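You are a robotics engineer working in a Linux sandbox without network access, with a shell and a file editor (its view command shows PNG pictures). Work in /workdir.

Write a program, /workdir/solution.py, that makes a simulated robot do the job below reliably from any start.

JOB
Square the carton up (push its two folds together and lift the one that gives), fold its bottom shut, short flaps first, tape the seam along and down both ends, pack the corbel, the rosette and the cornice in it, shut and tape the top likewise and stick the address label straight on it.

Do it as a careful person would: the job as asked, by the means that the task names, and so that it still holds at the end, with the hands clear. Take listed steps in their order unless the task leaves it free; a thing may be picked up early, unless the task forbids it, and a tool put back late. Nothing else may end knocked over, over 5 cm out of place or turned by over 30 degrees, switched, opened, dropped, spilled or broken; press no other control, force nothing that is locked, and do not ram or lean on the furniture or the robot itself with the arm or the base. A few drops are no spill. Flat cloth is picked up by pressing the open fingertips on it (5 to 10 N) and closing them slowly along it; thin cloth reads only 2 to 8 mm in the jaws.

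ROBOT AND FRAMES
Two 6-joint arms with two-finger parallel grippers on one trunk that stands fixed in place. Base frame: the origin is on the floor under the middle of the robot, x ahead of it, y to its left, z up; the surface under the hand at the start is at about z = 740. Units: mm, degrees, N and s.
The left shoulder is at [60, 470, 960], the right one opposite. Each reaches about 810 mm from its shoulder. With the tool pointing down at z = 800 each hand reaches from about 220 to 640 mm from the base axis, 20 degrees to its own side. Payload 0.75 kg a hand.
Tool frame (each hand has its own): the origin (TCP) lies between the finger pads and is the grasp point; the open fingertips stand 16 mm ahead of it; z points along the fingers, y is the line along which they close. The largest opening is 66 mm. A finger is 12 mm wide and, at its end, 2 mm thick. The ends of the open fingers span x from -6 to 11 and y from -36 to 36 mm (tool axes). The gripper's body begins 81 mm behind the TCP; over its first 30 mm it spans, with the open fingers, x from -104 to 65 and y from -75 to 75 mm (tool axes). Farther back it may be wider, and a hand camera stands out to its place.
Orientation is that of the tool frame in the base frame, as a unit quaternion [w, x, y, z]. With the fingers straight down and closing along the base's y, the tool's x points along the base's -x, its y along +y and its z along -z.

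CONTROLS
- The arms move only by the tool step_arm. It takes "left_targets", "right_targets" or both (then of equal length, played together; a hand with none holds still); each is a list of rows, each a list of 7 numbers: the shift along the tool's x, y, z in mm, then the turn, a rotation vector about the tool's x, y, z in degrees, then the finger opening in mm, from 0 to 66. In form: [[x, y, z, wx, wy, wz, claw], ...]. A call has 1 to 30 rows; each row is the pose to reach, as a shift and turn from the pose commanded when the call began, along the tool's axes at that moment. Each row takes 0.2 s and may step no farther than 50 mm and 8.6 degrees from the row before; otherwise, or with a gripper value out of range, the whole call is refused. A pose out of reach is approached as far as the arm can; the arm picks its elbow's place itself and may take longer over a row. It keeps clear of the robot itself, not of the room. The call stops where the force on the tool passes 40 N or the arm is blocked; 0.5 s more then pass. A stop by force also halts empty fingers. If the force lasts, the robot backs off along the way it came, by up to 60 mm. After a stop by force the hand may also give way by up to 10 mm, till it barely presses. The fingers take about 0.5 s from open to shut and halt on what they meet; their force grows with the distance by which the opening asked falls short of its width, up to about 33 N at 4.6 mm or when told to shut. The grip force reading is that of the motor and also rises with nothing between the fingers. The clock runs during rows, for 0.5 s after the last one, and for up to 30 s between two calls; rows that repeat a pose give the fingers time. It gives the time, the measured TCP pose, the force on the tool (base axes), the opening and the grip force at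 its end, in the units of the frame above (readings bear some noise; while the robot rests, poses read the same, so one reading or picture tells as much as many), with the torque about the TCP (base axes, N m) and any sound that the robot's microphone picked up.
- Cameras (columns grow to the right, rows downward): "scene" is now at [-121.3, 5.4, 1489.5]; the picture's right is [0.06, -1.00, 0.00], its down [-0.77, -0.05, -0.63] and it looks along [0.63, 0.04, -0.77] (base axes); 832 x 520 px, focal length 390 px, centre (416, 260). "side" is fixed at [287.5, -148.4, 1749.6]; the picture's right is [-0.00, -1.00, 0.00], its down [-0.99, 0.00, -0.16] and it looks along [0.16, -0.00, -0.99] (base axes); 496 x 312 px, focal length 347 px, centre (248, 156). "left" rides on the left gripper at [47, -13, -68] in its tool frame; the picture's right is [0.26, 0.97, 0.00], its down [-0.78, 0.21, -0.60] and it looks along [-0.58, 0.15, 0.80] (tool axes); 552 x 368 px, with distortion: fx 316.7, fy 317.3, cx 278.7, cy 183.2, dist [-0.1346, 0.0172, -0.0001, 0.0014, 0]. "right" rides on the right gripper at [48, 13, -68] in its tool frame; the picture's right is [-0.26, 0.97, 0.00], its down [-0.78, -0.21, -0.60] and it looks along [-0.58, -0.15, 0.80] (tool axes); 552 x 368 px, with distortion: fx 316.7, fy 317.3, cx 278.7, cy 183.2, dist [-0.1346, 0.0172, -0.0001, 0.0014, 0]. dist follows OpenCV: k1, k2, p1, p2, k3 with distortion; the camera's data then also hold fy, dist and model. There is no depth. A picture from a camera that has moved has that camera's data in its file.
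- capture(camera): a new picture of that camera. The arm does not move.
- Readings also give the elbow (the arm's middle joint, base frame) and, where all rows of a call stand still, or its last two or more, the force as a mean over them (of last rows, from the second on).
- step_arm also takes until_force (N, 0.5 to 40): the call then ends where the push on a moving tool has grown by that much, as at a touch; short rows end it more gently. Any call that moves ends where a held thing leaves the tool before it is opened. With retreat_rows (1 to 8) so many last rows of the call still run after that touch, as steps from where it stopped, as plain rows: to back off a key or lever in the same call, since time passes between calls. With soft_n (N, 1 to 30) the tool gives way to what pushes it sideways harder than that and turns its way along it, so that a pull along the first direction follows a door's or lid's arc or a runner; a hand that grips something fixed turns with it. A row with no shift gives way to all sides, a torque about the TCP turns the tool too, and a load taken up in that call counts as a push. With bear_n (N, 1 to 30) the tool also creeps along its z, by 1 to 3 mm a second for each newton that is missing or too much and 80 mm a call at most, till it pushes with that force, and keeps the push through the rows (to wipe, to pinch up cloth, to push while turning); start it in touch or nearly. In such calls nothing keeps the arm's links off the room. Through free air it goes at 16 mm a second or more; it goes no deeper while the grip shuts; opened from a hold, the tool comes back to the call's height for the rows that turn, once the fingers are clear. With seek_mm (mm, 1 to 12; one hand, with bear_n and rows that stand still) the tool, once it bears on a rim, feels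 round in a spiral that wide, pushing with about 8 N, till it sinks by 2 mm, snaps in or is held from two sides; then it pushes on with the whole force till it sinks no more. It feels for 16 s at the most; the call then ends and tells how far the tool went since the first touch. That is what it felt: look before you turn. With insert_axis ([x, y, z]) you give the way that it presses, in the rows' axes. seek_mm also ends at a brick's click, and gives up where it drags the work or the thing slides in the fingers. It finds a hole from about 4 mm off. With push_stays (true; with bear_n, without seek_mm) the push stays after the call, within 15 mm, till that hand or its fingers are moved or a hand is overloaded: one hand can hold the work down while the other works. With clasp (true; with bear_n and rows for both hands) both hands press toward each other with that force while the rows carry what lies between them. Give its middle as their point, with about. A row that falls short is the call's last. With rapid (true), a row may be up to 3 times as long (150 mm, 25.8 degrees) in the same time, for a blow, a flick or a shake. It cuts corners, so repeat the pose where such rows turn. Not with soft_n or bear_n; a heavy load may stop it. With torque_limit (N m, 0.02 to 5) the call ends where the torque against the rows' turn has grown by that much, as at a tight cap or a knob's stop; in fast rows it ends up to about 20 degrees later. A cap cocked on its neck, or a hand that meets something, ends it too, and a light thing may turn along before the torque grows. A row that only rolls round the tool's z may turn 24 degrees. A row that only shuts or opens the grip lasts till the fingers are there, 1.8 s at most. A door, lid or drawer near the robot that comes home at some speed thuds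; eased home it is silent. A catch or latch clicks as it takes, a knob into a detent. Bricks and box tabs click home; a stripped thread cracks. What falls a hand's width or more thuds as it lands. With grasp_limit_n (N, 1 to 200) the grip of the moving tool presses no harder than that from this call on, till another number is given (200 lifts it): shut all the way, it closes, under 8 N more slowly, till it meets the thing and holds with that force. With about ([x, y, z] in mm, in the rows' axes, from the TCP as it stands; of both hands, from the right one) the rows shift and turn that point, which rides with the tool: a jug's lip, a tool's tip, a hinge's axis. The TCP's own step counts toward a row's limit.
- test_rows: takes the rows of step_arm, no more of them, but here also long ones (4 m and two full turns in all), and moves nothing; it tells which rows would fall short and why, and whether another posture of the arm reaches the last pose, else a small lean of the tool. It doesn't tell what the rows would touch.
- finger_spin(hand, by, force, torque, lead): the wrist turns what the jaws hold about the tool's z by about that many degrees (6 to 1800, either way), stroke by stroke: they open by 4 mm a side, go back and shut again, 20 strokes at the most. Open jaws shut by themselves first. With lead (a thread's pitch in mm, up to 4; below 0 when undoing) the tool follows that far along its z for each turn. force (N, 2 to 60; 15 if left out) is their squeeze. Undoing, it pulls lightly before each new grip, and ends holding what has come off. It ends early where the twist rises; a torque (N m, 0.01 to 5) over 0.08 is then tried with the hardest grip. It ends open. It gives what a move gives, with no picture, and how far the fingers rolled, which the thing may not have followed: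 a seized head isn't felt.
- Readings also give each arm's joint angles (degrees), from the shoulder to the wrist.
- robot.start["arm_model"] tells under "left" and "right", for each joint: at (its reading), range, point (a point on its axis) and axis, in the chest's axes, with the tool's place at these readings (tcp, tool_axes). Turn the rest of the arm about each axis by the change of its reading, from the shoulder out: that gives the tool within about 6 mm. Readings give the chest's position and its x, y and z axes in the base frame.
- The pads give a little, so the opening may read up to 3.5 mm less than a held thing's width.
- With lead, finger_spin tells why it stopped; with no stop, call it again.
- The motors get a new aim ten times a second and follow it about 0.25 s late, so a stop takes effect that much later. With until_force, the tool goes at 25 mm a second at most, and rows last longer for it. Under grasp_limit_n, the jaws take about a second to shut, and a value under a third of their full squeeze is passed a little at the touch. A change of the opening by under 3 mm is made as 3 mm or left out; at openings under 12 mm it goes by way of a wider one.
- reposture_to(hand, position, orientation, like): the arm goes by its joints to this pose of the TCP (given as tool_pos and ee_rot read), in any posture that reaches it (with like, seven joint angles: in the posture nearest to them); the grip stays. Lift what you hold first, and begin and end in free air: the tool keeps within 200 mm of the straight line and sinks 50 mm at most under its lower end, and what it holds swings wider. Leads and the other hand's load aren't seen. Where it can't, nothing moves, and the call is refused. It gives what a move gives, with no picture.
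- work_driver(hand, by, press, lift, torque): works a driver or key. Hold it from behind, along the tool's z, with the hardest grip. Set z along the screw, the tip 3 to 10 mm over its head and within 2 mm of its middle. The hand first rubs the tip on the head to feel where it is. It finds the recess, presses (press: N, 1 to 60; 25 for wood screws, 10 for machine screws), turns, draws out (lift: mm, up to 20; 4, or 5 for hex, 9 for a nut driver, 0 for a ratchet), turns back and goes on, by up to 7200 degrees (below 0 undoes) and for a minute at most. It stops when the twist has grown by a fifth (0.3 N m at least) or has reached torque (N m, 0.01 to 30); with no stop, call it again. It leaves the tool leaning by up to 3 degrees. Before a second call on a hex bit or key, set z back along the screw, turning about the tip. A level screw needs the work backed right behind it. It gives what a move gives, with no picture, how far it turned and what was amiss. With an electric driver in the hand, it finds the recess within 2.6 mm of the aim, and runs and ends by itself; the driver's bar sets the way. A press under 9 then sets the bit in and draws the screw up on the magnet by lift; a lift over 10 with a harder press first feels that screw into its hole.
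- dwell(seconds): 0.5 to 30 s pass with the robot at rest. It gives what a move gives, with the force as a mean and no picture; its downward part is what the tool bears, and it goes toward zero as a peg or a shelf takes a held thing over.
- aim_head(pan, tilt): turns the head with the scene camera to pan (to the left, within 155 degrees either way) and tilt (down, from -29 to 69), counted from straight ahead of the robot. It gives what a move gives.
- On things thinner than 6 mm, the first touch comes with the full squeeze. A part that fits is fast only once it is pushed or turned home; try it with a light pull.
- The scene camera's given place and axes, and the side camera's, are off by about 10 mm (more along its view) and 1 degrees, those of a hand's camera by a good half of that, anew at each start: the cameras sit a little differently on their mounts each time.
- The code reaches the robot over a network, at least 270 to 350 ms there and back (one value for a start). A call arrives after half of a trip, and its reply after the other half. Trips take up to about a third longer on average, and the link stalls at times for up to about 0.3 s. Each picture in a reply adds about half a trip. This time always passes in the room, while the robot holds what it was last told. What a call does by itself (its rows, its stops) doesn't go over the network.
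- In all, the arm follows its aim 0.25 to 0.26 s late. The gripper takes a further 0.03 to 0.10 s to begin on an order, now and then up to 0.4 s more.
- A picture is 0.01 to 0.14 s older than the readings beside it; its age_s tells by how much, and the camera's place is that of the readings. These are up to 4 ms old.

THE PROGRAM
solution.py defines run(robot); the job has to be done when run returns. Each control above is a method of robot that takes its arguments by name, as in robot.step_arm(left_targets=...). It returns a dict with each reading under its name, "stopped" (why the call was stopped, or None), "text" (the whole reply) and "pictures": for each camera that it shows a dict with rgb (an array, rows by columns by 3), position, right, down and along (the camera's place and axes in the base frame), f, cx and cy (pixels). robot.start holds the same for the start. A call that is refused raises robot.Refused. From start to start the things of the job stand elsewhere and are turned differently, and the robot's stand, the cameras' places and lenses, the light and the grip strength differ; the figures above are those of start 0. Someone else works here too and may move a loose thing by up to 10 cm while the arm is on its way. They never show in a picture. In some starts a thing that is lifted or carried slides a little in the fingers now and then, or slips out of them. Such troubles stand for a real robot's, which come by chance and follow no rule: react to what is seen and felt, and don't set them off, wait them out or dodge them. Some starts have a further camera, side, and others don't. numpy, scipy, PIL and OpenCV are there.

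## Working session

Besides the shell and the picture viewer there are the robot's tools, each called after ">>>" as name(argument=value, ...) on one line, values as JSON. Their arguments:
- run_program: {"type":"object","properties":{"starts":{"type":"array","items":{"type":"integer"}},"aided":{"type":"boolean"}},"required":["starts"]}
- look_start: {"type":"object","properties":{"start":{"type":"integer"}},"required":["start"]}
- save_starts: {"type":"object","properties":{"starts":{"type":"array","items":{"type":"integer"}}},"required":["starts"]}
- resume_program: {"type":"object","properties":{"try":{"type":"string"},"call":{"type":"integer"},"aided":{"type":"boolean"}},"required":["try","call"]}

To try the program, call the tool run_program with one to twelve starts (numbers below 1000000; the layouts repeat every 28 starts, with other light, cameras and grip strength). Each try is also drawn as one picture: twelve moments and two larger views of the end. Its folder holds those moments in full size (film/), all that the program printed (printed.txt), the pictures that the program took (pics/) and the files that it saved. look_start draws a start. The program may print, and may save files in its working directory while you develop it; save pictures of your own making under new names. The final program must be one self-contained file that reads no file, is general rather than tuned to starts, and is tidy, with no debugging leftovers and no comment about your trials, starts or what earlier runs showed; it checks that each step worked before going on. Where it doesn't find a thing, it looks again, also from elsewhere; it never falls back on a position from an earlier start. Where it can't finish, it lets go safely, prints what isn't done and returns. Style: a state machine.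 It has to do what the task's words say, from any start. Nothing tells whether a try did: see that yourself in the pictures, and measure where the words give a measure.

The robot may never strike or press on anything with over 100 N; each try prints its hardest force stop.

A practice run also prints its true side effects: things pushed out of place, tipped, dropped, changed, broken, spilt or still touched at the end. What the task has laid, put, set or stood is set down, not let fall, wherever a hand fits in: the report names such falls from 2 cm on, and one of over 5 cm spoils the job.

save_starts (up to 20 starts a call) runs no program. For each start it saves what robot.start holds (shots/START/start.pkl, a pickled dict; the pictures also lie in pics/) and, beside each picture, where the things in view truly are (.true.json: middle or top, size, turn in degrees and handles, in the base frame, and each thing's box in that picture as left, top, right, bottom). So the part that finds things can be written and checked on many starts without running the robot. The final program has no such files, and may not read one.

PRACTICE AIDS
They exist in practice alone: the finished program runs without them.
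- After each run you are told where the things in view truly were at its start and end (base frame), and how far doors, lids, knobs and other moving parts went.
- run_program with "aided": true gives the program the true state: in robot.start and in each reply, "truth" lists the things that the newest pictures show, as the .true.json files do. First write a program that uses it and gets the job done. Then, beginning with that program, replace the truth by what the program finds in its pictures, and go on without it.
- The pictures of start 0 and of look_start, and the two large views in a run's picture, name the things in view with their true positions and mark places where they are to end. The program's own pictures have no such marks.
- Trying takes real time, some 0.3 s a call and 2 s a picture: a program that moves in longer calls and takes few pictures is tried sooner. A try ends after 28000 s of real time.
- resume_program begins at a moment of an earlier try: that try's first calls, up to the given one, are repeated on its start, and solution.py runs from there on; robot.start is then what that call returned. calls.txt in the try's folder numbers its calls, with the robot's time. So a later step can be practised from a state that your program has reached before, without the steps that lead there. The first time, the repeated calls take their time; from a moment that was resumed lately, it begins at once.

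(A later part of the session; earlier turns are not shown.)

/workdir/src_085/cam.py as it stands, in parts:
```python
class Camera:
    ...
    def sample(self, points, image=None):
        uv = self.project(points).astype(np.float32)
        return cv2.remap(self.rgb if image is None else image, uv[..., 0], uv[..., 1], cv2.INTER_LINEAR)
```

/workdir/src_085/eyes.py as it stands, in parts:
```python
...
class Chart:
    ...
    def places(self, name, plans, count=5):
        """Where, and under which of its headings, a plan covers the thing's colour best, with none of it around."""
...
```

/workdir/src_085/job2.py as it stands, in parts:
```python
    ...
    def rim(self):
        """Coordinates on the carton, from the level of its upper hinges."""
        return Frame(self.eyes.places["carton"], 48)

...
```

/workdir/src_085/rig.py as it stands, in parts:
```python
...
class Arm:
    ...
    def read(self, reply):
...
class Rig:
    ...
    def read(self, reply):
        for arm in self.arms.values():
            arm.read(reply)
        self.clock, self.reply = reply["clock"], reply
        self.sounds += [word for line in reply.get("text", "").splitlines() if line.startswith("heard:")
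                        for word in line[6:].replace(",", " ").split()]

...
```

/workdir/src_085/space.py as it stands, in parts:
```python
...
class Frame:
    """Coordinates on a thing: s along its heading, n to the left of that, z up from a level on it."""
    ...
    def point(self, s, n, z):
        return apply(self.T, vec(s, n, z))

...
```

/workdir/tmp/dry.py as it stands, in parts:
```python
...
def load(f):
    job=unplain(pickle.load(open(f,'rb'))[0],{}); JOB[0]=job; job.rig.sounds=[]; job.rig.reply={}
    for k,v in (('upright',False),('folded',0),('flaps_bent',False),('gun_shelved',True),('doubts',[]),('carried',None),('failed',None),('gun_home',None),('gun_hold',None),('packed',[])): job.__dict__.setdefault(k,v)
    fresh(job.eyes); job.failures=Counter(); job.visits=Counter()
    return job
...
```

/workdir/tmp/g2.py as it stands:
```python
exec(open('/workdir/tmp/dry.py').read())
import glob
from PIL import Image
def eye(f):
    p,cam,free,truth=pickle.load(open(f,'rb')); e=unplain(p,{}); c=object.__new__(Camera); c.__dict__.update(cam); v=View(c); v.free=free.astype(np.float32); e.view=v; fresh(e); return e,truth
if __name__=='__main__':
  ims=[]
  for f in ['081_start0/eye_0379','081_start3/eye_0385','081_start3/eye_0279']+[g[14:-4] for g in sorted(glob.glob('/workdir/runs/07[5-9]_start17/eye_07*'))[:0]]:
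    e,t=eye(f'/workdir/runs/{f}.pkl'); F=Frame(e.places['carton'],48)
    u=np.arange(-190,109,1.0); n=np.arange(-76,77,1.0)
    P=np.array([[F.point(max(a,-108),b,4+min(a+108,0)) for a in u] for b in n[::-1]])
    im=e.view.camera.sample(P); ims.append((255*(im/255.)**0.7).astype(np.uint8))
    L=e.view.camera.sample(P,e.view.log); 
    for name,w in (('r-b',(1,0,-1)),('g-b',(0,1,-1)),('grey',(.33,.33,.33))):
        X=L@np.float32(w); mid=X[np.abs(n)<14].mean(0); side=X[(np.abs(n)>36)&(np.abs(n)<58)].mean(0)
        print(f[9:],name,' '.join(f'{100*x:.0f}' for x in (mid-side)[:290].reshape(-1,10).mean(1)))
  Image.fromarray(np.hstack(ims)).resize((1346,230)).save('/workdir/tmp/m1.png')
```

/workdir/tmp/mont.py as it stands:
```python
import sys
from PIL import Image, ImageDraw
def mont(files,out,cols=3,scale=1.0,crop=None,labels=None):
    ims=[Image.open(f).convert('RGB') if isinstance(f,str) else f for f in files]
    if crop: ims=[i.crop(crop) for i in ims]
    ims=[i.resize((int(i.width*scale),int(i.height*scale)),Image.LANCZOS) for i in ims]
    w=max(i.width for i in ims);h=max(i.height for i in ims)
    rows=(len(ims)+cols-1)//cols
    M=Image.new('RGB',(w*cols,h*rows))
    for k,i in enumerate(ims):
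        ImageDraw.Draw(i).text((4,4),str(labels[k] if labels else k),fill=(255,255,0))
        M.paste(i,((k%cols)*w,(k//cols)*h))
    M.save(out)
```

```bash
cd /workdir; cat tmp/sub.py; cat src/space.py | sed -n 1,87p; sed -n 1,60p src/fit.py
```

```text
def sub(f,a,b,c=1):
    f='/workdir/src/'+f+'.py'; s=open(f).read()
    assert s.count(a)>=1 and (c==0 or s.count(a)==1),(f,s.count(a),a)
    open(f,'w').write(s.replace(a,b))


TABLE, DECK = 740.0, 833.0


def cs(degrees):
    return math.cos(math.radians(degrees)), math.sin(math.radians(degrees))


def tip(point, R):
    """The tool pose that has the middle between the fingertips at a point."""
    return pose(np.asarray(point, float) - 16.0 * R[:, 2], R)


def tip_of(T):
    return T[:3, 3] + 16.0 * T[:3, 2]


def raised(T, height):
    return shifted(T, height * EZ)


def heading_of(T):
    return math.degrees(math.atan2(T[1, 0], T[0, 0]))


def placed(x, y, z, heading):
    return pose(vec(x, y, z), turn(EZ, heading))


def bearing(hand, point):
    d = point - shoulder(hand)
    return math.degrees(math.atan2(d[1], d[0]))


def lattice(x, y, z, step=19.0):
    """Points on the faces of a box."""
    axes = [np.linspace(a, b, max(2, math.ceil(abs(b - a) / step) + 1)) for a, b in (x, y, z)]
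    P = np.stack(np.meshgrid(*axes, indexing="ij"), -1).reshape(-1, 3)
    return P[((P == P.min(0)) | (P == P.max(0))).any(1)]


BODY = np.vstack([lattice((-22, 22), (-75, 75), (-135, -81)), lattice((-104, -66), (-24, 24), (-137, -98)),
                  lattice((28, 65), (-28, 28), (-100, -81)), lattice((40, 54), (-21, 21), (-75, -61)),
                  lattice((-32, 32), (-32, 32), (-225, -135), 32.0)])


def fingers_at(opening):
    """Points on the outer corners of both fingers, in the tool frame."""
    return np.array([(a * (6 + 0.3 * d), b * (opening / 2 + 2 + 0.27 * d), 16.0 - d)
                     for d in (0, 8, 16, 30, 45, 60, 80) for a in (-1, 0, 1) for b in (-1, 1)])


OPEN_FINGERS = fingers_at(66)


def clearance(points, solids):
    """For each set of points, its least distance from the solids."""
    return np.min([(points @ s.normals.T - s.offsets).max(-1).min(-1) for s in solids] + [np.full(len(points), 1e3)], axis=0)


def swing(angle, radius, off):
    """How far inward of its hinge and how high a point is that stands off the outer face of a folding flap."""
    c, s = cs(angle)
    return radius * s - off * c, radius * c + off * s


class Frame:
    """Coordinates on a thing: s along its heading, n to the left of that, z up from a level on it."""

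    def __init__(self, foot, level=0.0):
        self.heading = heading_of(foot)
        self.T = placed(*(foot[:3, 3] + level * EZ), self.heading)

    def point(self, s, n, z):
        return apply(self.T, vec(s, n, z))

    def local(self, point):
        return apply(inv(self.T), point)

    def vector(self, s, n, z):
        return self.T[:3, :3] @ vec(s, n, z)

    def tip(self, s, n, z, heading=0.0, lean=0.0, roll=0.0, tilt=0.0):
        """Fingertips at a point; a tilt tips the fingers to the left of their heading."""
        h = self.heading + heading
        return tip(self.point(s, n, z), turn(vec(*cs(h), 0), tilt) @ aim(h, lean, roll))


class Solid:
    """A convex body between two polygons with the same number of corners."""

    def __init__(self, base, top):
        self.base, self.top = np.array(base, float), np.array(top, float)
        k = len(self.base)
        i, j = np.arange(k), (np.arange(k) + 1) % k
        self.corners = P = np.vstack([self.base, self.top])
        normals = np.vstack([np.cross(P[k + j] - P[i], P[k + i] - P[j])]
                            + [np.cross(Q[i], Q[j]).sum(0) for Q in (self.base - P[0], self.top - P[k])])
        anchors = P[np.r_[i, 0, k]]
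        outward = np.sign(((anchors - P.mean(0)) * normals).sum(1))
        self.normals = normals * (outward / np.linalg.norm(normals, axis=1))[:, None]
        self.offsets = (self.normals * anchors).sum(1)
        self.edges = np.vstack([np.c_[i, j, i, 0 * i + k], np.c_[k + i, k + j, i, 0 * i + k + 1], np.c_[j, k + j, i, j]])

    def moved(self, T):
        return Solid(apply(T, self.base), apply(T, self.top))

    def holds(self, points):
        return (points @ self.normals.T < self.offsets).all(1)

    def hit(self, eye, rays):
        """At which multiple of each ray it enters the body; infinite where it misses."""
        slope = rays @ self.normals.T
        t = (self.offsets - self.normals @ eye) / np.where(np.abs(slope) < 1e-9, 1e-9, slope)
        enter, leave = np.where(slope < 0, t, 0).max(1), np.where(slope < 0, np.inf, t).min(1)
        return np.where(enter < leave, enter, np.inf)


def block(x, y, z):
    return Solid(*[[(x[0], y[0], h), (x[1], y[0], h), (x[1], y[1], h), (x[0], y[1], h)] for h in z])


def drum(x, y, radius, z, sides=20):
    return Solid(*[[(x + radius * cs(a)[0], y + radius * cs(a)[1], h) for a in np.arange(sides) * 360 / sides] for h in z])


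def rod(a, b, radius):
    z = unit(b - a)
    x = unit(np.cross(z, (0.01, 0.02, 1.0)))
    return drum(0, 0, radius, (-radius / 2, np.linalg.norm(b - a) + radius / 2), 6).moved(pose(a, np.c_[x, np.cross(z, x), z]))


def nearest(solids, eye, rays):
    return np.min([s.hit(eye, rays) for s in solids] + [np.full(len(rays), np.inf)], axis=0)


class Shape:
    """Solids, and the mix of the logarithms of red, green and blue in which they stand out.

    inner weighs the edges inside the outline, doubt those on it where the colours step the wrong way.
    """

    def __init__(self, solids, paint, inner=0.5, doubt=0.0):
        self.solids, self.paint, self.inner, self.doubt = solids, np.float32(paint), inner, doubt

    def at(self, T):
```

```bash
cd /workdir; ls runs/085_start35/pics | tail -4; python3 - <<'E'
from PIL import Image
import glob
f=sorted(glob.glob('runs/085_start35/pics/*_left.png'))
a=Image.open('runs/085_start35/film/11_1443s.png') if glob.glob('runs/085_start35/film/11_1443s.png') else None
s=sorted(glob.glob('runs/085_start35/pics/*_scene.png'),key=lambda x:int(x.split('/')[-1].split('_')[0]))
im=Image.open(s[-1]); print(im.size, s[-1])
im.crop((280,50,560,300)).resize((1120,1000),Image.LANCZOS).save('tmp/m1.png')
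E
```

```text
750_scene.json
750_scene.png
761_scene.json
761_scene.png
(832, 520) runs/085_start35/pics/761_scene.png
```

View /workdir/tmp/m1.png

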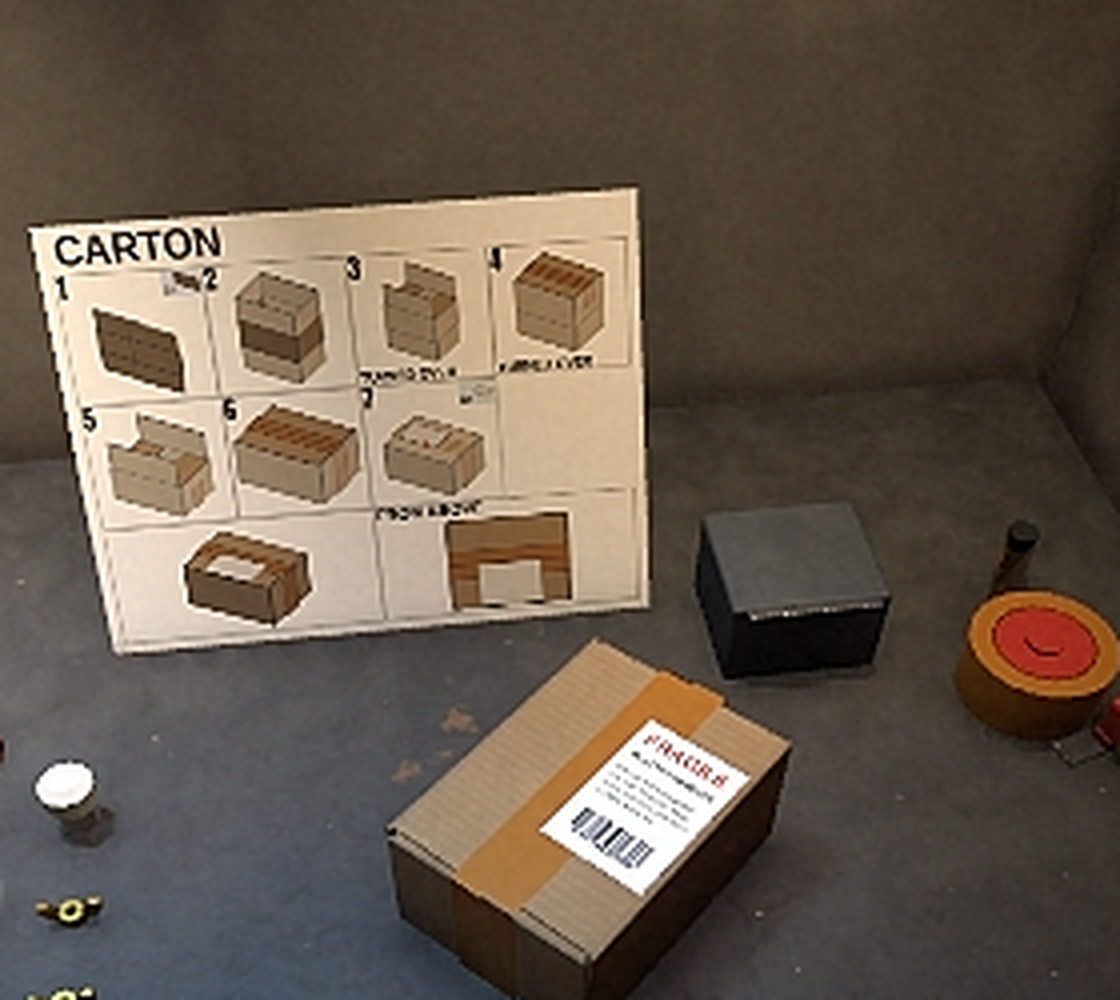

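```bash
cd /workdir; f(){ awk -v a=$2 -v b=$3 '$1>=a && $1<=b' runs/085_start$1/trace.txt | grep -E " r w" | sed -E 's/(tape|lay|lay_seam|feel|to_edge|roll):([0-9]+)/\1/g; s/ c\(.*//; s/ o2[0-9]//; s/hold\([-0-9 ]*\)\([-0-9 ]*\)//' | cut -c1-130; }; grep -E "^==" runs/085_start39/log.txt | sed -n 11,14p;  f 39 268 345 | head -48
```

```text
== 189 t400 crease_second
== 207 t432 fold_long
== 247 t494 tape
== 357 t718 check_tape
270 tape settled r w(140 0 -35) e(3 1 1) P(0 0 0) F(1 0 -1)  
271 feel roll  r w(121 0 -38) e(1 2 13) P(-3 0 0) F(17 12 -2) rip 
273 feel roll  r w(121 -1 -38) e(-2 2 15) P(-6 0 0) F(8 2 -5)  
274 lay roll  r w(121 -1 -3) e(-32 5 22) P(-6 0 0) F(2 3 -9) rip 
275 to_edge roll  r w(121 -1 10) e(-29 5 28) P(-6 0 0) F(-10 -10 -8)  
276 tape roll  r w(95 -1 10) e(-2 -1 15) P(0 0 0) F(12 12 0)  
277 tape roll  r w(99 -1 23) e(-2 4 23) P(0 0 0) F(7 11 2)  
278 feel roll  r w(99 -1 14) e(-1 -1 18) P(0 0 -4) F(3 7 1)  
281 feel roll  r w(97 0 14) e(1 -3 18) P(0 0 -6) F(-4 -9 -10)  true(89 -3 55) psi-0 
283 lay roll  r w(42 1 14) e(3 -5 4) P(0 0 -6) F(3 8 -1)  true(39 -9 60) psi-5 
285 feel roll  r w(97 1 14) e(0 -8 3) P(0 0 -7) F(-5 -10 -11)  true(87 -8 57) psi-1 
287 lay roll  r w(42 5 14) e(5 -9 -2) P(0 0 -7) F(4 12 0)  true(40 -11 57) psi-6 
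290 lay_seam roll  r w(72 5 22) e(1 2 22) P(0 0 0) F(-4 -6 -11) snap true(48 -14 87) psi-4 
292 feel roll  r w(72 5 14) e(2 -5 11) P(0 0 -6) F(2 3 1)  true(47 -21 68) psi-5 
294 lay roll  r w(38 5 14) e(5 -9 3) P(0 0 -6) F(3 8 -1)  true(23 -35 74) psi-8 
296 feel roll  r w(72 5 14) e(2 -8 2) P(0 0 -7) F(-4 -8 -11)  true(49 -24 71) psi-5 
298 lay roll  r w(38 6 14) e(8 -11 -3) P(0 0 -7) F(5 11 2)  true(24 -27 69) psi-8 
310 feel roll  r w(46 6 14) e(5 -6 6) P(0 0 -6) F(-2 -4 -11)  true(27 -13 79) psi-8 
312 lay roll  r w(-9 6 14) e(-8 -4 6) P(0 0 -6) F(1 12 4)  true(-55 -10 77) psi1 
314 feel roll  r w(46 6 14) e(6 -9 3) P(0 0 -7) F(-5 -10 -12)  true(26 -26 78) psi-8 
316 lay roll  r w(-9 8 14) e(-9 -7 0) P(0 0 -7) F(2 13 3)  true(-54 -13 73) psi1 
319 feel roll  r w(-18 8 14) e(-10 -8 1) P(0 0 -6) F(1 4 -8)  true(-66 -13 74) psi2 
321 lay roll  r w(-73 8 14) e(-20 -5 9) P(0 0 -6) F(4 -9 -11)  true(-139 -12 77) psi8 
323 feel roll  r w(-18 8 14) e(-9 -5 4) P(0 0 -7) F(0 -3 -10)  true(-66 -14 78) psi2 
325 lay roll  r w(-73 7 14) e(-23 -11 3) P(0 0 -7) F(4 -9 -12)  true(-142 -18 76) psi8 
327 to_edge roll  r w(-100 7 14) e(-23 -8 6) P(0 0 -6) F(5 -8 -12)  
328 tape roll  r w(-138 0 -15) e(-12 0 13) P(0 0 0) F(13 -8 -6)  
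329 tape settled r w(-138 0 -15) e(0 2 1) P(0 0 0) F(2 -2 -3)  
331 tape roll  r w(-131 0 -15) e(-7 2 4) P(0 0 0) F(-16 10 -4)  
332 feel roll  r w(-121 0 -15) e(8 -1 11) P(3 0 0) F(-17 12 -4)  
333 feel roll  r w(-121 0 -15) e(6 -1 10) P(3 0 0) F(-16 10 -4)  
334 feel roll  r w(-121 0 -15) e(6 -2 11) P(3 0 0) F(-15 10 -4)  
335 feel roll  r w(-121 1 -15) e(15 0 16) P(6 0 0) F(-14 9 -4)  
336 feel roll  r w(-121 1 -15) e(16 0 14) P(6 0 0) F(-14 11 -5)  
337 feel roll  r w(-121 1 -15) e(15 0 16) P(6 0 0) F(-13 11 -5)  
338 lay roll  r w(-121 1 -51) e(12 -1 20) P(6 0 0) F(-2 0 0)  
339 feel roll  r w(-121 1 -15) e(20 1 21) P(7 0 0) F(-2 2 -9)  
340 feel roll  r w(-121 1 -15) e(28 1 25) P(7 0 0) F(-11 9 -2)  
341 feel roll  r w(-121 1 -15) e(26 3 25) P(7 0 0) F(-10 10 -3)  
342 lay roll  r w(-121 -1 -51) e(36 6 42) P(7 0 0) F(-3 1 7) rip 
343 tape roll  r w(-121 -1 -61) e(31 9 44) P(6 0 0) F(0 0 9)  
344 tape roll  r w(-140 -1 93) e(-1 3 22) P(0 0 0) F(-1 0 -9) rip, rip 
```

```bash
cd /workdir; f(){ awk -v a=$2 -v b=$3 '$1>=a && $1<=b' runs/085_start$1/trace.txt | grep -E " r w" | sed -E 's/(tape|lay|lay_seam|feel|to_edge|roll):([0-9]+)/\1/g; s/ c\(.*//; s/ o2[0-9]//' | cut -c1-170; }; f 39 255 270; f 39 281 283;  grep -E "^  2[5-9][0-9] . gun" runs/085_start39/log.txt | cut -c1-120; echo; for k in 28 29 30 31 32 33 34 35 37 38 39 41; do echo -n "$k: "; grep -E "tape:[0-9]+ roll:[0-9]+  r w\((9[59]|-140) " runs/085_start$k/trace.txt | sed -E 's/.*r w\([-0-9 ]*\) (e\([-0-9 ]*\)).*/\1/' | tr '\n' ' '; echo; done
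```

```text
255 tape take_gun:1886  r w(229 -335 -158) e(-3 5 -1) P(0 0 0) F(2 1 4) o56  
257 tape take_gun:1886 settled r w(229 -335 -158) e(3 0 0) P(0 0 0) F(1 1 -6) o56  
258 tape take_gun:1887 op22.4 r w(229 -335 -158) e(4 0 1) P(0 0 0) F(1 1 0)  
259 tape take_gun:1891  r w(281 -285 -29) e(-2 1 3) P(0 0 0) F(-8 -5 -4)  
260 tape take_gun:1892 op21.6 r w(281 -285 -29) e(-1 1 4) P(0 0 0) F(-7 -4 -4)  
261 tape take_gun:1895  r w(276 -290 61) e(0 1 3) P(0 0 0) F(2 1 -9)  
263 tape  r w(264 14 172) e(-3 -6 8) P(0 0 0) F(0 0 0)  
264 tape settled r w(264 14 172) e(-2 0 1) P(0 0 0) F(-12 -12 -10)  
267 tape  r w(140 0 -35) e(-1 -2 2) P(0 0 0) F(10 8 -1)  
270 tape settled r w(140 0 -35) e(3 1 1) P(0 0 0) F(1 0 -1)  
281 feel roll  r w(97 0 14) e(1 -3 18) P(0 0 -6) F(-4 -9 -10)  true(89 -3 55) psi-0 hold(-195 30 -5)(-5 -48 0)
283 lay roll  r w(42 1 14) e(3 -5 4) P(0 0 -6) F(3 8 -1)  true(39 -9 60) psi-5 hold(-195 31 -7)(0 -47 -2)
  251 r gun ok q0.77 n82 at(538 -561 769) h2 tw(3 0 1 0 -1 0) err(-3 4 0) -0
  265 s gun ok q0.82 n58 at(482 -220 939) h143 tw(-9 4 1 1 2 -1) err(0 1 -4) -1
  266 l gun ok q0.76 n43 at(482 -219 940) h142 tw(1 2 2 -1 0 0) err(-2 2 -3) -1
  272 s gun ok q0.71 n43 at(469 -205 888) h140 tw(0 -1 0 0 0 0) err(-6 2 -1) -1
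  279 s gun ok q0.62 n57 at(470 -201 927) h10 tw(21 -8 1 -1 -2 -1) err(16 -4 -21) -2
  288 s gun ok q0.49 n46 at(437 -166 925) h96 tw(30 -4 2 0 -3 -3) err(39 -3 -44) -7
  299 s gun NO q0.40 n39 at(406 -163 923) h148 tw(12 -5 0 -1 -3 1) err(31 3 -58) -9

28: e(-6 -2 -4) e(-7 -5 -8) e(-1 -6 -9) e(-4 -1 0) e(-3 -3 -1) e(-1 -6 -6) e(-2 -1 -1) e(-5 -1 -1) e(1 -4 -2) 
29: e(-6 1 2) e(-4 -2 1) e(1 -4 -1) e(-4 1 -3) e(-5 1 0) e(-1 -1 -1) 
30: e(-3 2 0) e(-3 1 -6) e(-1 -3 -7) e(-2 2 0) e(-3 3 -1) e(-3 1 -2) e(-4 0 -1) e(-4 0 -1) e(-2 -3 -3) 
31: e(-1 1 4) e(-3 5 9) e(-2 0 4) e(1 1 -4) e(-3 4 -1) e(-4 3 -3) 
32: e(-2 0 1) e(-3 0 4) e(-1 1 4) 
33: e(-1 2 3) e(-2 1 5) e(0 -2 3) e(-5 2 1) e(-4 2 2) e(-2 -1 3) 
34: e(-4 -1 5) e(-4 -1 6) e(-3 -4 6) e(-5 1 0) e(-9 1 1) e(-6 -2 3) 
35: e(-6 0 3) e(-8 1 5) e(-5 -4 3) e(-2 -3 -4) e(-3 -5 -5) e(2 -6 -9) 
37: e(-4 1 3) e(-5 0 3) e(-4 -4 1) e(-3 0 1) e(-1 -1 -2) e(-1 0 0) 
38: e(-4 -1 3) e(-5 -1 4) e(-5 -5 4) 
39: e(-2 -1 15) e(-2 4 23) e(-1 3 22) e(-1 1 1) e(-1 5 3) e(-1 3 5) e(-2 3 -2) e(-3 5 2) e(0 3 0) 
41: e(-2 0 1) e(-2 0 2) e(0 -3 1) 
```

```bash
cd /workdir/tmp; cat > t6.py <<'E'
exec(open('dry.py').read())
np.set_printoptions(precision=2,suppress=True,linewidth=200)
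import glob
for k in (39,28,31,29):
    ms=[l.split() for l in open(f'../runs/085_start{k}/log.txt') if l.startswith('==')]
    for m in [m for m in ms if m[3] in('tape','check_tape')][:4 if k==39 else 2]:
        j=load(f'../runs/085_start{k}/mark_{int(m[1]):04d}.pkl'); g=j.right.give
        print(k,m[1],m[3],'sag',g[:,0],'fr',g[:,1],'load',g[:,2],'c',g[:,3])
E
python3 t6.py; awk '$1>=267 && $1<=272' ../runs/085_start39/trace.txt | cut -c1-150; sed -n 14,40p ../src/kin.py | head -5; grep -n "def jacobian" -A14 ../src/kin.py
```

```text
39 247 tape sag [0.   1.72 1.22 1.53 1.35 0.  ] fr [0.09 0.63 0.56 0.08 0.28 0.15] load [ 0.    0.8  -0.26 -0.52  0.25  0.  ] c [-0.49 -0.88  0.41  0.75 -0.41 -0.19]
39 357 check_tape sag [0.   1.71 1.3  1.61 1.33 0.  ] fr [0.09 0.58 0.54 0.08 0.22 0.11] load [0.   0.33 1.35 0.08 0.31 0.  ] c [-0.4  -0.42 -0.01  0.62 -0.34 -0.91]
39 415 tape sag [0.   1.39 1.58 1.59 1.26 0.  ] fr [0.05 0.57 0.48 0.1  0.22 0.11] load [0.   0.5  1.12 0.6  0.33 0.  ] c [-0.19 -1.03  0.21  1.03 -0.26 -0.14]
39 503 check_tape sag [0.   1.16 1.58 1.62 1.26 0.  ] fr [0.04 0.55 0.53 0.1  0.24 0.11] load [0.   0.05 1.01 0.86 0.15 0.  ] c [-0.3  -0.12 -0.12  0.74 -0.44 -0.62]
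28 288 tape sag [0.   2.76 1.43 1.85 1.48 0.  ] fr [0.04 0.45 0.54 0.08 0.38 0.13] load [ 0.    0.08  0.    0.   -0.    0.  ] c [-0.14 -0.83  0.12  0.07 -0.12  0.04]
28 407 check_tape sag [0.   2.78 1.44 2.02 1.52 0.  ] fr [0.04 0.46 0.55 0.09 0.39 0.13] load [ 0.    0.07 -0.6   1.01  0.17  0.  ] c [-0.2  -0.49 -0.24 -0.02  0.08 -0.18]
31 302 tape sag [0.   2.34 1.27 2.01 1.69 0.  ] fr [0.04 0.43 0.22 0.08 0.21 0.2 ] load [ 0.    0.39  0.    0.02 -0.    0.  ] c [-0.32 -1.28  0.43  0.59 -0.38  0.31]
31 385 check_tape sag [0.   2.35 1.19 2.12 1.77 0.  ] fr [0.04 0.46 0.17 0.07 0.2  0.19] load [ 0.   -0.52  0.66  0.68  0.48  0.  ] c [-0.32 -0.2   0.22  0.74 -0.43 -0.67]
29 256 tape sag [0.   2.87 1.22 1.44 1.57 0.  ] fr [0.04 0.69 0.39 0.08 0.24 0.09] load [ 0.    0.54 -0.48 -0.31  0.38  0.  ] c [-0.07 -0.64 -0.11  0.61 -0.31 -0.23]
29 341 check_tape sag [0.   2.94 1.25 1.59 1.59 0.  ] fr [0.04 0.69 0.41 0.07 0.26 0.11] load [ 0.    0.45 -0.39  0.7   0.56  0.  ] c [-0.01 -0.43 -0.55  0.38  0.36 -0.4 ]
267 tape:1990  r w(140 0 -35) e(-1 -2 2) P(0 0 0) F(10 8 -1) o22  
270 tape:1990 settled r w(140 0 -35) e(3 1 1) P(0 0 0) F(1 0 -1) o22  
271 feel:1939 roll:1930  r w(121 0 -38) e(1 2 13) P(-3 0 0) F(17 12 -2) o22 rip 
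LIMITS = np.array([[-175, 175], [-104, 70], [2, 178], [-175, 175], [-105, 126], [-175, 175]], float)


def vec(*a):
    return np.array(a, float)
110:def jacobian(hand, q, point=(0.0, 0.0, 0.0)):
111-    T, points, axes = forward(hand, q)
112-    return np.vstack([np.cross(axes, apply(T, point) - points).T / 1000.0, axes.T])
113-
114-
115-def inverse(hand, T, near=None):
116-    """Joint angles for a pose, with the wrist nearest to the given ones; None out of reach."""
117-    s = SIDE[hand]
118-    w = T[:3, 3] - T[:3, 2] * HAND - shoulder(hand)
119-    r, d = math.hypot(w[0], w[1]), np.linalg.norm(w)
120-    if not 30.0 < d < UPPER + FORE - 0.5:
121-        return None
122-    q0 = -s * math.degrees(math.atan2(w[1], w[0]))
123-    q1 = math.degrees(math.atan2(r, w[2]) - math.acos((UPPER ** 2 + d * d - FORE ** 2) / (2 * UPPER * d)) - CRANK)
124-    q2 = math.degrees(math.acos((d * d - UPPER ** 2 - FORE ** 2) / (2 * UPPER * FORE)) + CRANK)
```

```bash
cd /workdir; f(){ awk -v a=$2 -v b=$3 '$1>=a && $1<=b' runs/085_start$1/trace.txt | grep -E " r w" | sed -E 's/(tape|lay|lay_seam|feel|to_edge|roll):([0-9]+)/\1/g; s/ c\(.*//; s/ o2[0-9]//; s/hold\([-0-9 ]*\)\([-0-9 ]*\)//' | cut -c1-130; }; f 28 345 393 | tail -22; grep -E "^  3[5-9][0-9] . gun" runs/085_start28/log.txt | cut -c1-100; grep -E "^==.*tape" runs/085_start30/log.txt; f 30 585 625 | tail -20
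```

```text
364 feel roll  r w(-54 2 14) e(1 -4 0) P(0 0 -7) F(-1 1 14)  true(-21 0 14) psi26 
366 lay roll  r w(-92 3 14) e(18 -10 -10) P(0 0 -7) F(4 -4 4)  true(-30 -1 14) psi37 
369 lay_seam roll  r w(-69 3 22) e(0 -2 -5) P(0 0 0) F(-4 10 1)  true(-45 3 14) psi24 
371 feel roll  r w(-69 3 14) e(0 1 2) P(0 0 -6) F(-2 0 13) rip true(-45 3 14) psi25 
373 lay roll  r w(-92 1 14) e(18 -7 -5) P(0 0 -6) F(4 -5 2)  true(-44 0 14) psi33 
375 to_edge roll  r w(-100 1 14) e(16 -7 -7) P(0 0 -6) F(5 -5 3) rip 
376 to_edge roll  r w(-108 1 14) e(16 -7 -7) P(0 0 -6) F(5 -5 1)  
377 to_edge roll  r w(-116 1 14) e(15 -7 -7) P(0 0 -6) F(5 -6 2)  
378 to_edge roll  r w(-124 1 14) e(16 -6 -7) P(0 0 -6) F(5 -5 2) rip 
379 to_edge roll  r w(-132 1 14) e(14 -7 -7) P(0 0 -6) F(6 -5 2)  
380 tape roll  r w(-138 0 -15) e(-4 -2 -7) P(0 0 0) F(7 -6 -3) rip 
382 tape settled r w(-138 0 -15) e(-3 0 -3) P(0 0 0) F(-6 3 -8)  
384 tape roll  r w(-131 0 -15) e(-5 2 1) P(0 0 0) F(-2 1 -5)  
385 feel roll  r w(-121 0 -15) e(-14 0 1) P(4 0 0) F(-19 6 -2)  
386 feel roll  r w(-121 0 -15) e(29 -4 10) P(6 0 0) F(9 -6 -1)  
387 feel roll  r w(-121 0 -15) e(28 -3 8) P(6 0 0) F(-9 8 -4)  
388 feel roll  r w(-121 0 -15) e(27 -3 7) P(6 0 0) F(-9 8 -4)  
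389 lay roll  r w(-121 2 -51) e(32 -2 17) P(6 0 0) F(0 2 6)  
390 feel roll  r w(-121 2 -15) e(35 -5 2) P(7 0 0) F(0 1 -9)  
391 feel roll  r w(-121 2 -15) e(34 -5 1) P(7 0 0) F(-8 10 -4) snap 
392 feel roll  r w(-121 2 -15) e(36 -5 1) P(7 0 0) F(-8 8 -4)  
393 lay roll  r w(-121 3 -51) e(40 -7 10) P(7 0 0) F(0 2 5)  
  354 s gun NO q0.70 n6 at(319 -106 918) h-35 tw(20 -6 1 0 -3 -1) err(-27 7 -9) -10
  367 s gun NO q0.00 n0 at(309 -96 916) h-37 tw(0 0 0 0 0 0) err(-39 22 -11) -15
  374 s gun NO q0.00 n0 at(310 -95 921) h-35 tw(0 0 0 0 0 0) err(-28 13 -5) -11
  383 s gun ok q0.49 n38 at(266 -41 891) h-30 tw(6 8 -3 3 -1 1) err(-10 15 -20) -10
== 245 t489 tape
== 328 t666 check_tape
== 549 t1097 tape
== 637 t1274 check_tape
== 695 t1384 tape
== 775 t1546 check_tape
596 feel roll  r w(41 -2 14) e(-3 -3 -1) P(0 0 -6) F(4 5 6)  true(39 -15 13) psi-2 
598 lay roll  r w(-14 0 14) e(-1 -2 0) P(0 0 -6) F(1 4 6) rip, rip true(-14 -15 13) psi11 
601 feel roll  r w(-12 0 14) e(-1 -1 0) P(0 0 -6) F(-1 6 7)  true(-12 -15 13) psi11 
603 lay roll  r w(-67 1 14) e(7 -2 -1) P(0 0 -6) F(4 -5 5) rip, rip true(-59 -19 13) psi20 
606 feel roll  r w(-60 1 14) e(-1 1 -1) P(0 0 -6) F(-3 6 8)  true(-58 -19 13) psi19 
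608 lay roll  r w(-92 0 14) e(9 0 -1) P(0 0 -6) F(4 -5 5)  true(-77 -19 12) psi25 
610 feel roll  r w(-60 0 14) e(-11 0 -1) P(0 0 -7) F(-3 5 11)  true(-65 -21 13) psi18 
612 lay roll  r w(-92 0 14) e(10 -4 -4) P(0 0 -7) F(4 -5 5)  true(-69 -23 13) psi28 
614 to_edge roll  r w(-100 0 14) e(6 -3 -5) P(0 0 -6) F(4 -5 4)  
615 to_edge roll  r w(-108 0 14) e(7 -3 -4) P(0 0 -6) F(5 -6 3)  
616 to_edge roll  r w(-116 0 14) e(7 -3 -4) P(0 0 -6) F(5 -5 3)  
617 to_edge roll  r w(-124 0 14) e(-11 -7 -17) P(0 0 -6) F(3 -2 -4)  
618 tape roll  r w(-138 0 -15) e(-1 0 -6) P(0 0 0) F(11 -6 -1)  
620 tape settled r w(-138 0 -15) e(2 -3 -2) P(0 0 0) F(-3 2 -9)  
622 tape roll  r w(-131 0 -15) e(0 -1 -11) P(0 0 0) F(-12 8 -10)  
623 feel roll  r w(-121 0 -15) e(-2 -1 -12) P(4 0 0) F(-14 7 -10) snap, rip 
624 feel roll  r w(-121 1 -15) e(0 -2 -11) P(6 0 0) F(1 -4 -4)  
625 lay roll  r w(-121 1 -51) e(1 -4 -8) P(6 0 0) F(-5 0 -1) rip, snap, rip 
```

```bash
cd /workdir; cat tmp/g4.py | head -30; cat > tmp/t7.py <<'E'
exec(open('/workdir/tmp/g4.py').read())
import re,glob
from PIL import Image, ImageDraw
tiles=[]
for k in (31,28,37,39,30,29):
    L=open(f'/workdir/runs/085_start{k}/log.txt').read().split('\n')
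    i=[i for i,l in enumerate(L) if 'tint left' in l][-1]
    n=int(L[i-1].split()[0]); e=eye(f'/workdir/runs/085_start{k}/eye_{n:04d}.pkl')
    cam=e.view.camera; rim=Frame(e.places['carton'],48)
    pts=np.array([[rim.point(-108,nn,z) for nn in np.arange(70,-71,-1.)] for z in np.arange(10,-100,-1.)])
    im=cam.sample(pts,cam.rgb.astype(np.float32)); im=np.clip(im/np.percentile(im,90)*200,0,255)
    t=Image.fromarray(im.astype(np.uint8)).resize((282,220)); d=ImageDraw.Draw(t)
    for z in (0,-27,-54): d.line([(0,2*(10-z)),(20,2*(10-z))],fill=(0,255,0))
    d.text((30,200),f'{k} '+L[i].strip()+' '+L[i-1].split()[3],fill=(0,255,0)); tiles.append(t)
W=Image.new('RGB',(282*3,440))
for i,t in enumerate(tiles): W.paste(t,(282*(i%3),220*(i//3)))
W.save('/workdir/tmp/m1.png')
E
cd tmp; python3 t7.py
```

```text
__name__='x'; exec(open('/workdir/tmp/g2.py').read())
from PIL import ImageDraw
from mont import mont
def draw(e,shape,Ts,cols):
    im=Image.fromarray((255*(e.view.camera.rgb/255.)**0.7).astype(np.uint8)); d=ImageDraw.Draw(im)
    for T,c in zip(Ts,cols):
        for p in Outline(e.view.camera,shape,T).pixels: d.rectangle([p[0],p[1],p[0]+1,p[1]+1],fill=c)
    return im.rotate(180) if e.source!='scene' else imTraceback (most recent call last):
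  File "/workdir/tmp/t7.py", line 9, in <module>
    cam=e.view.camera; rim=Frame(e.places['carton'],48)
        ^^^^^^
AttributeError: 'tuple' object has no attribute 'view'
```

View /workdir/tmp/m1.png

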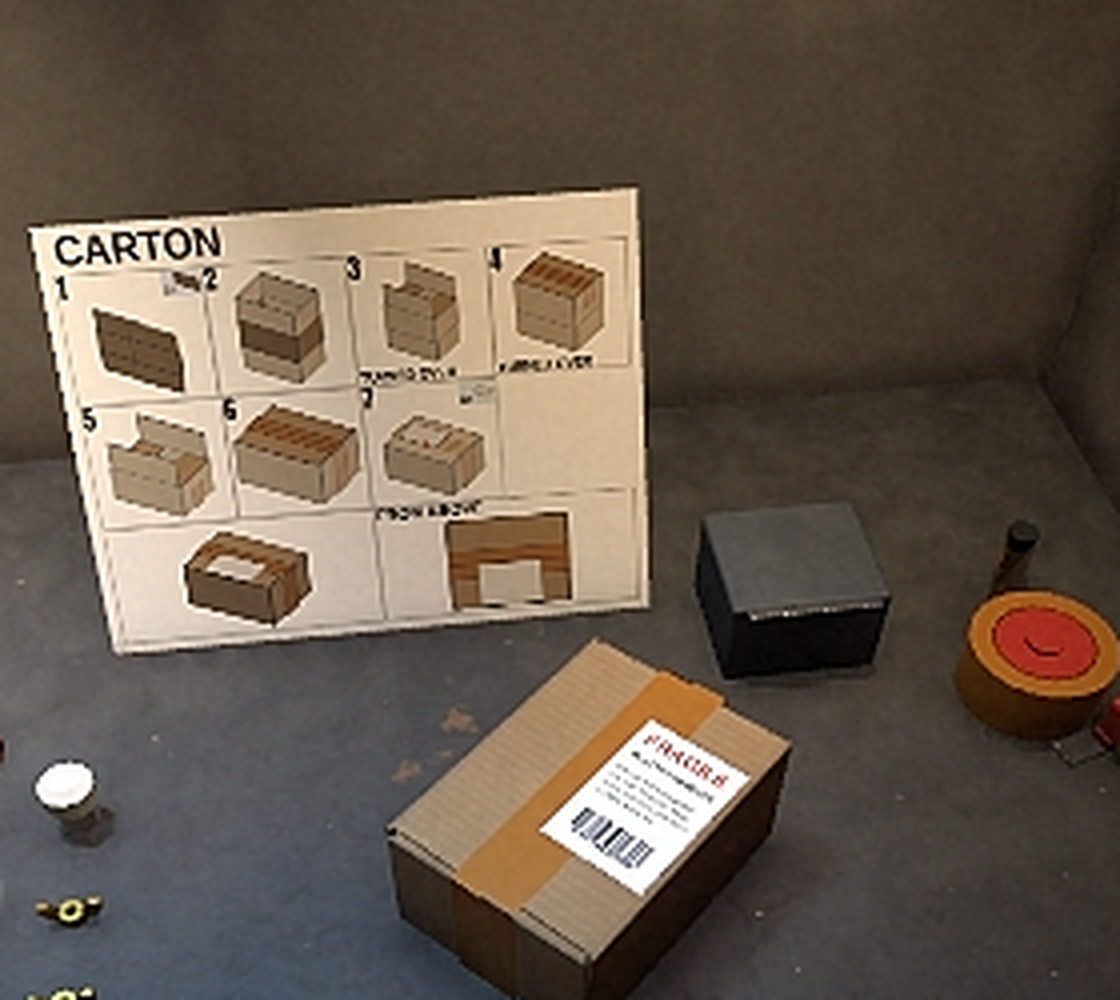

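```bash
cd /workdir/tmp; sed -i "s/eye_{n:04d}.pkl')$/eye_{n:04d}.pkl')[0]/" t7.py; python3 t7.py && echo ok
```

```text
ok
```

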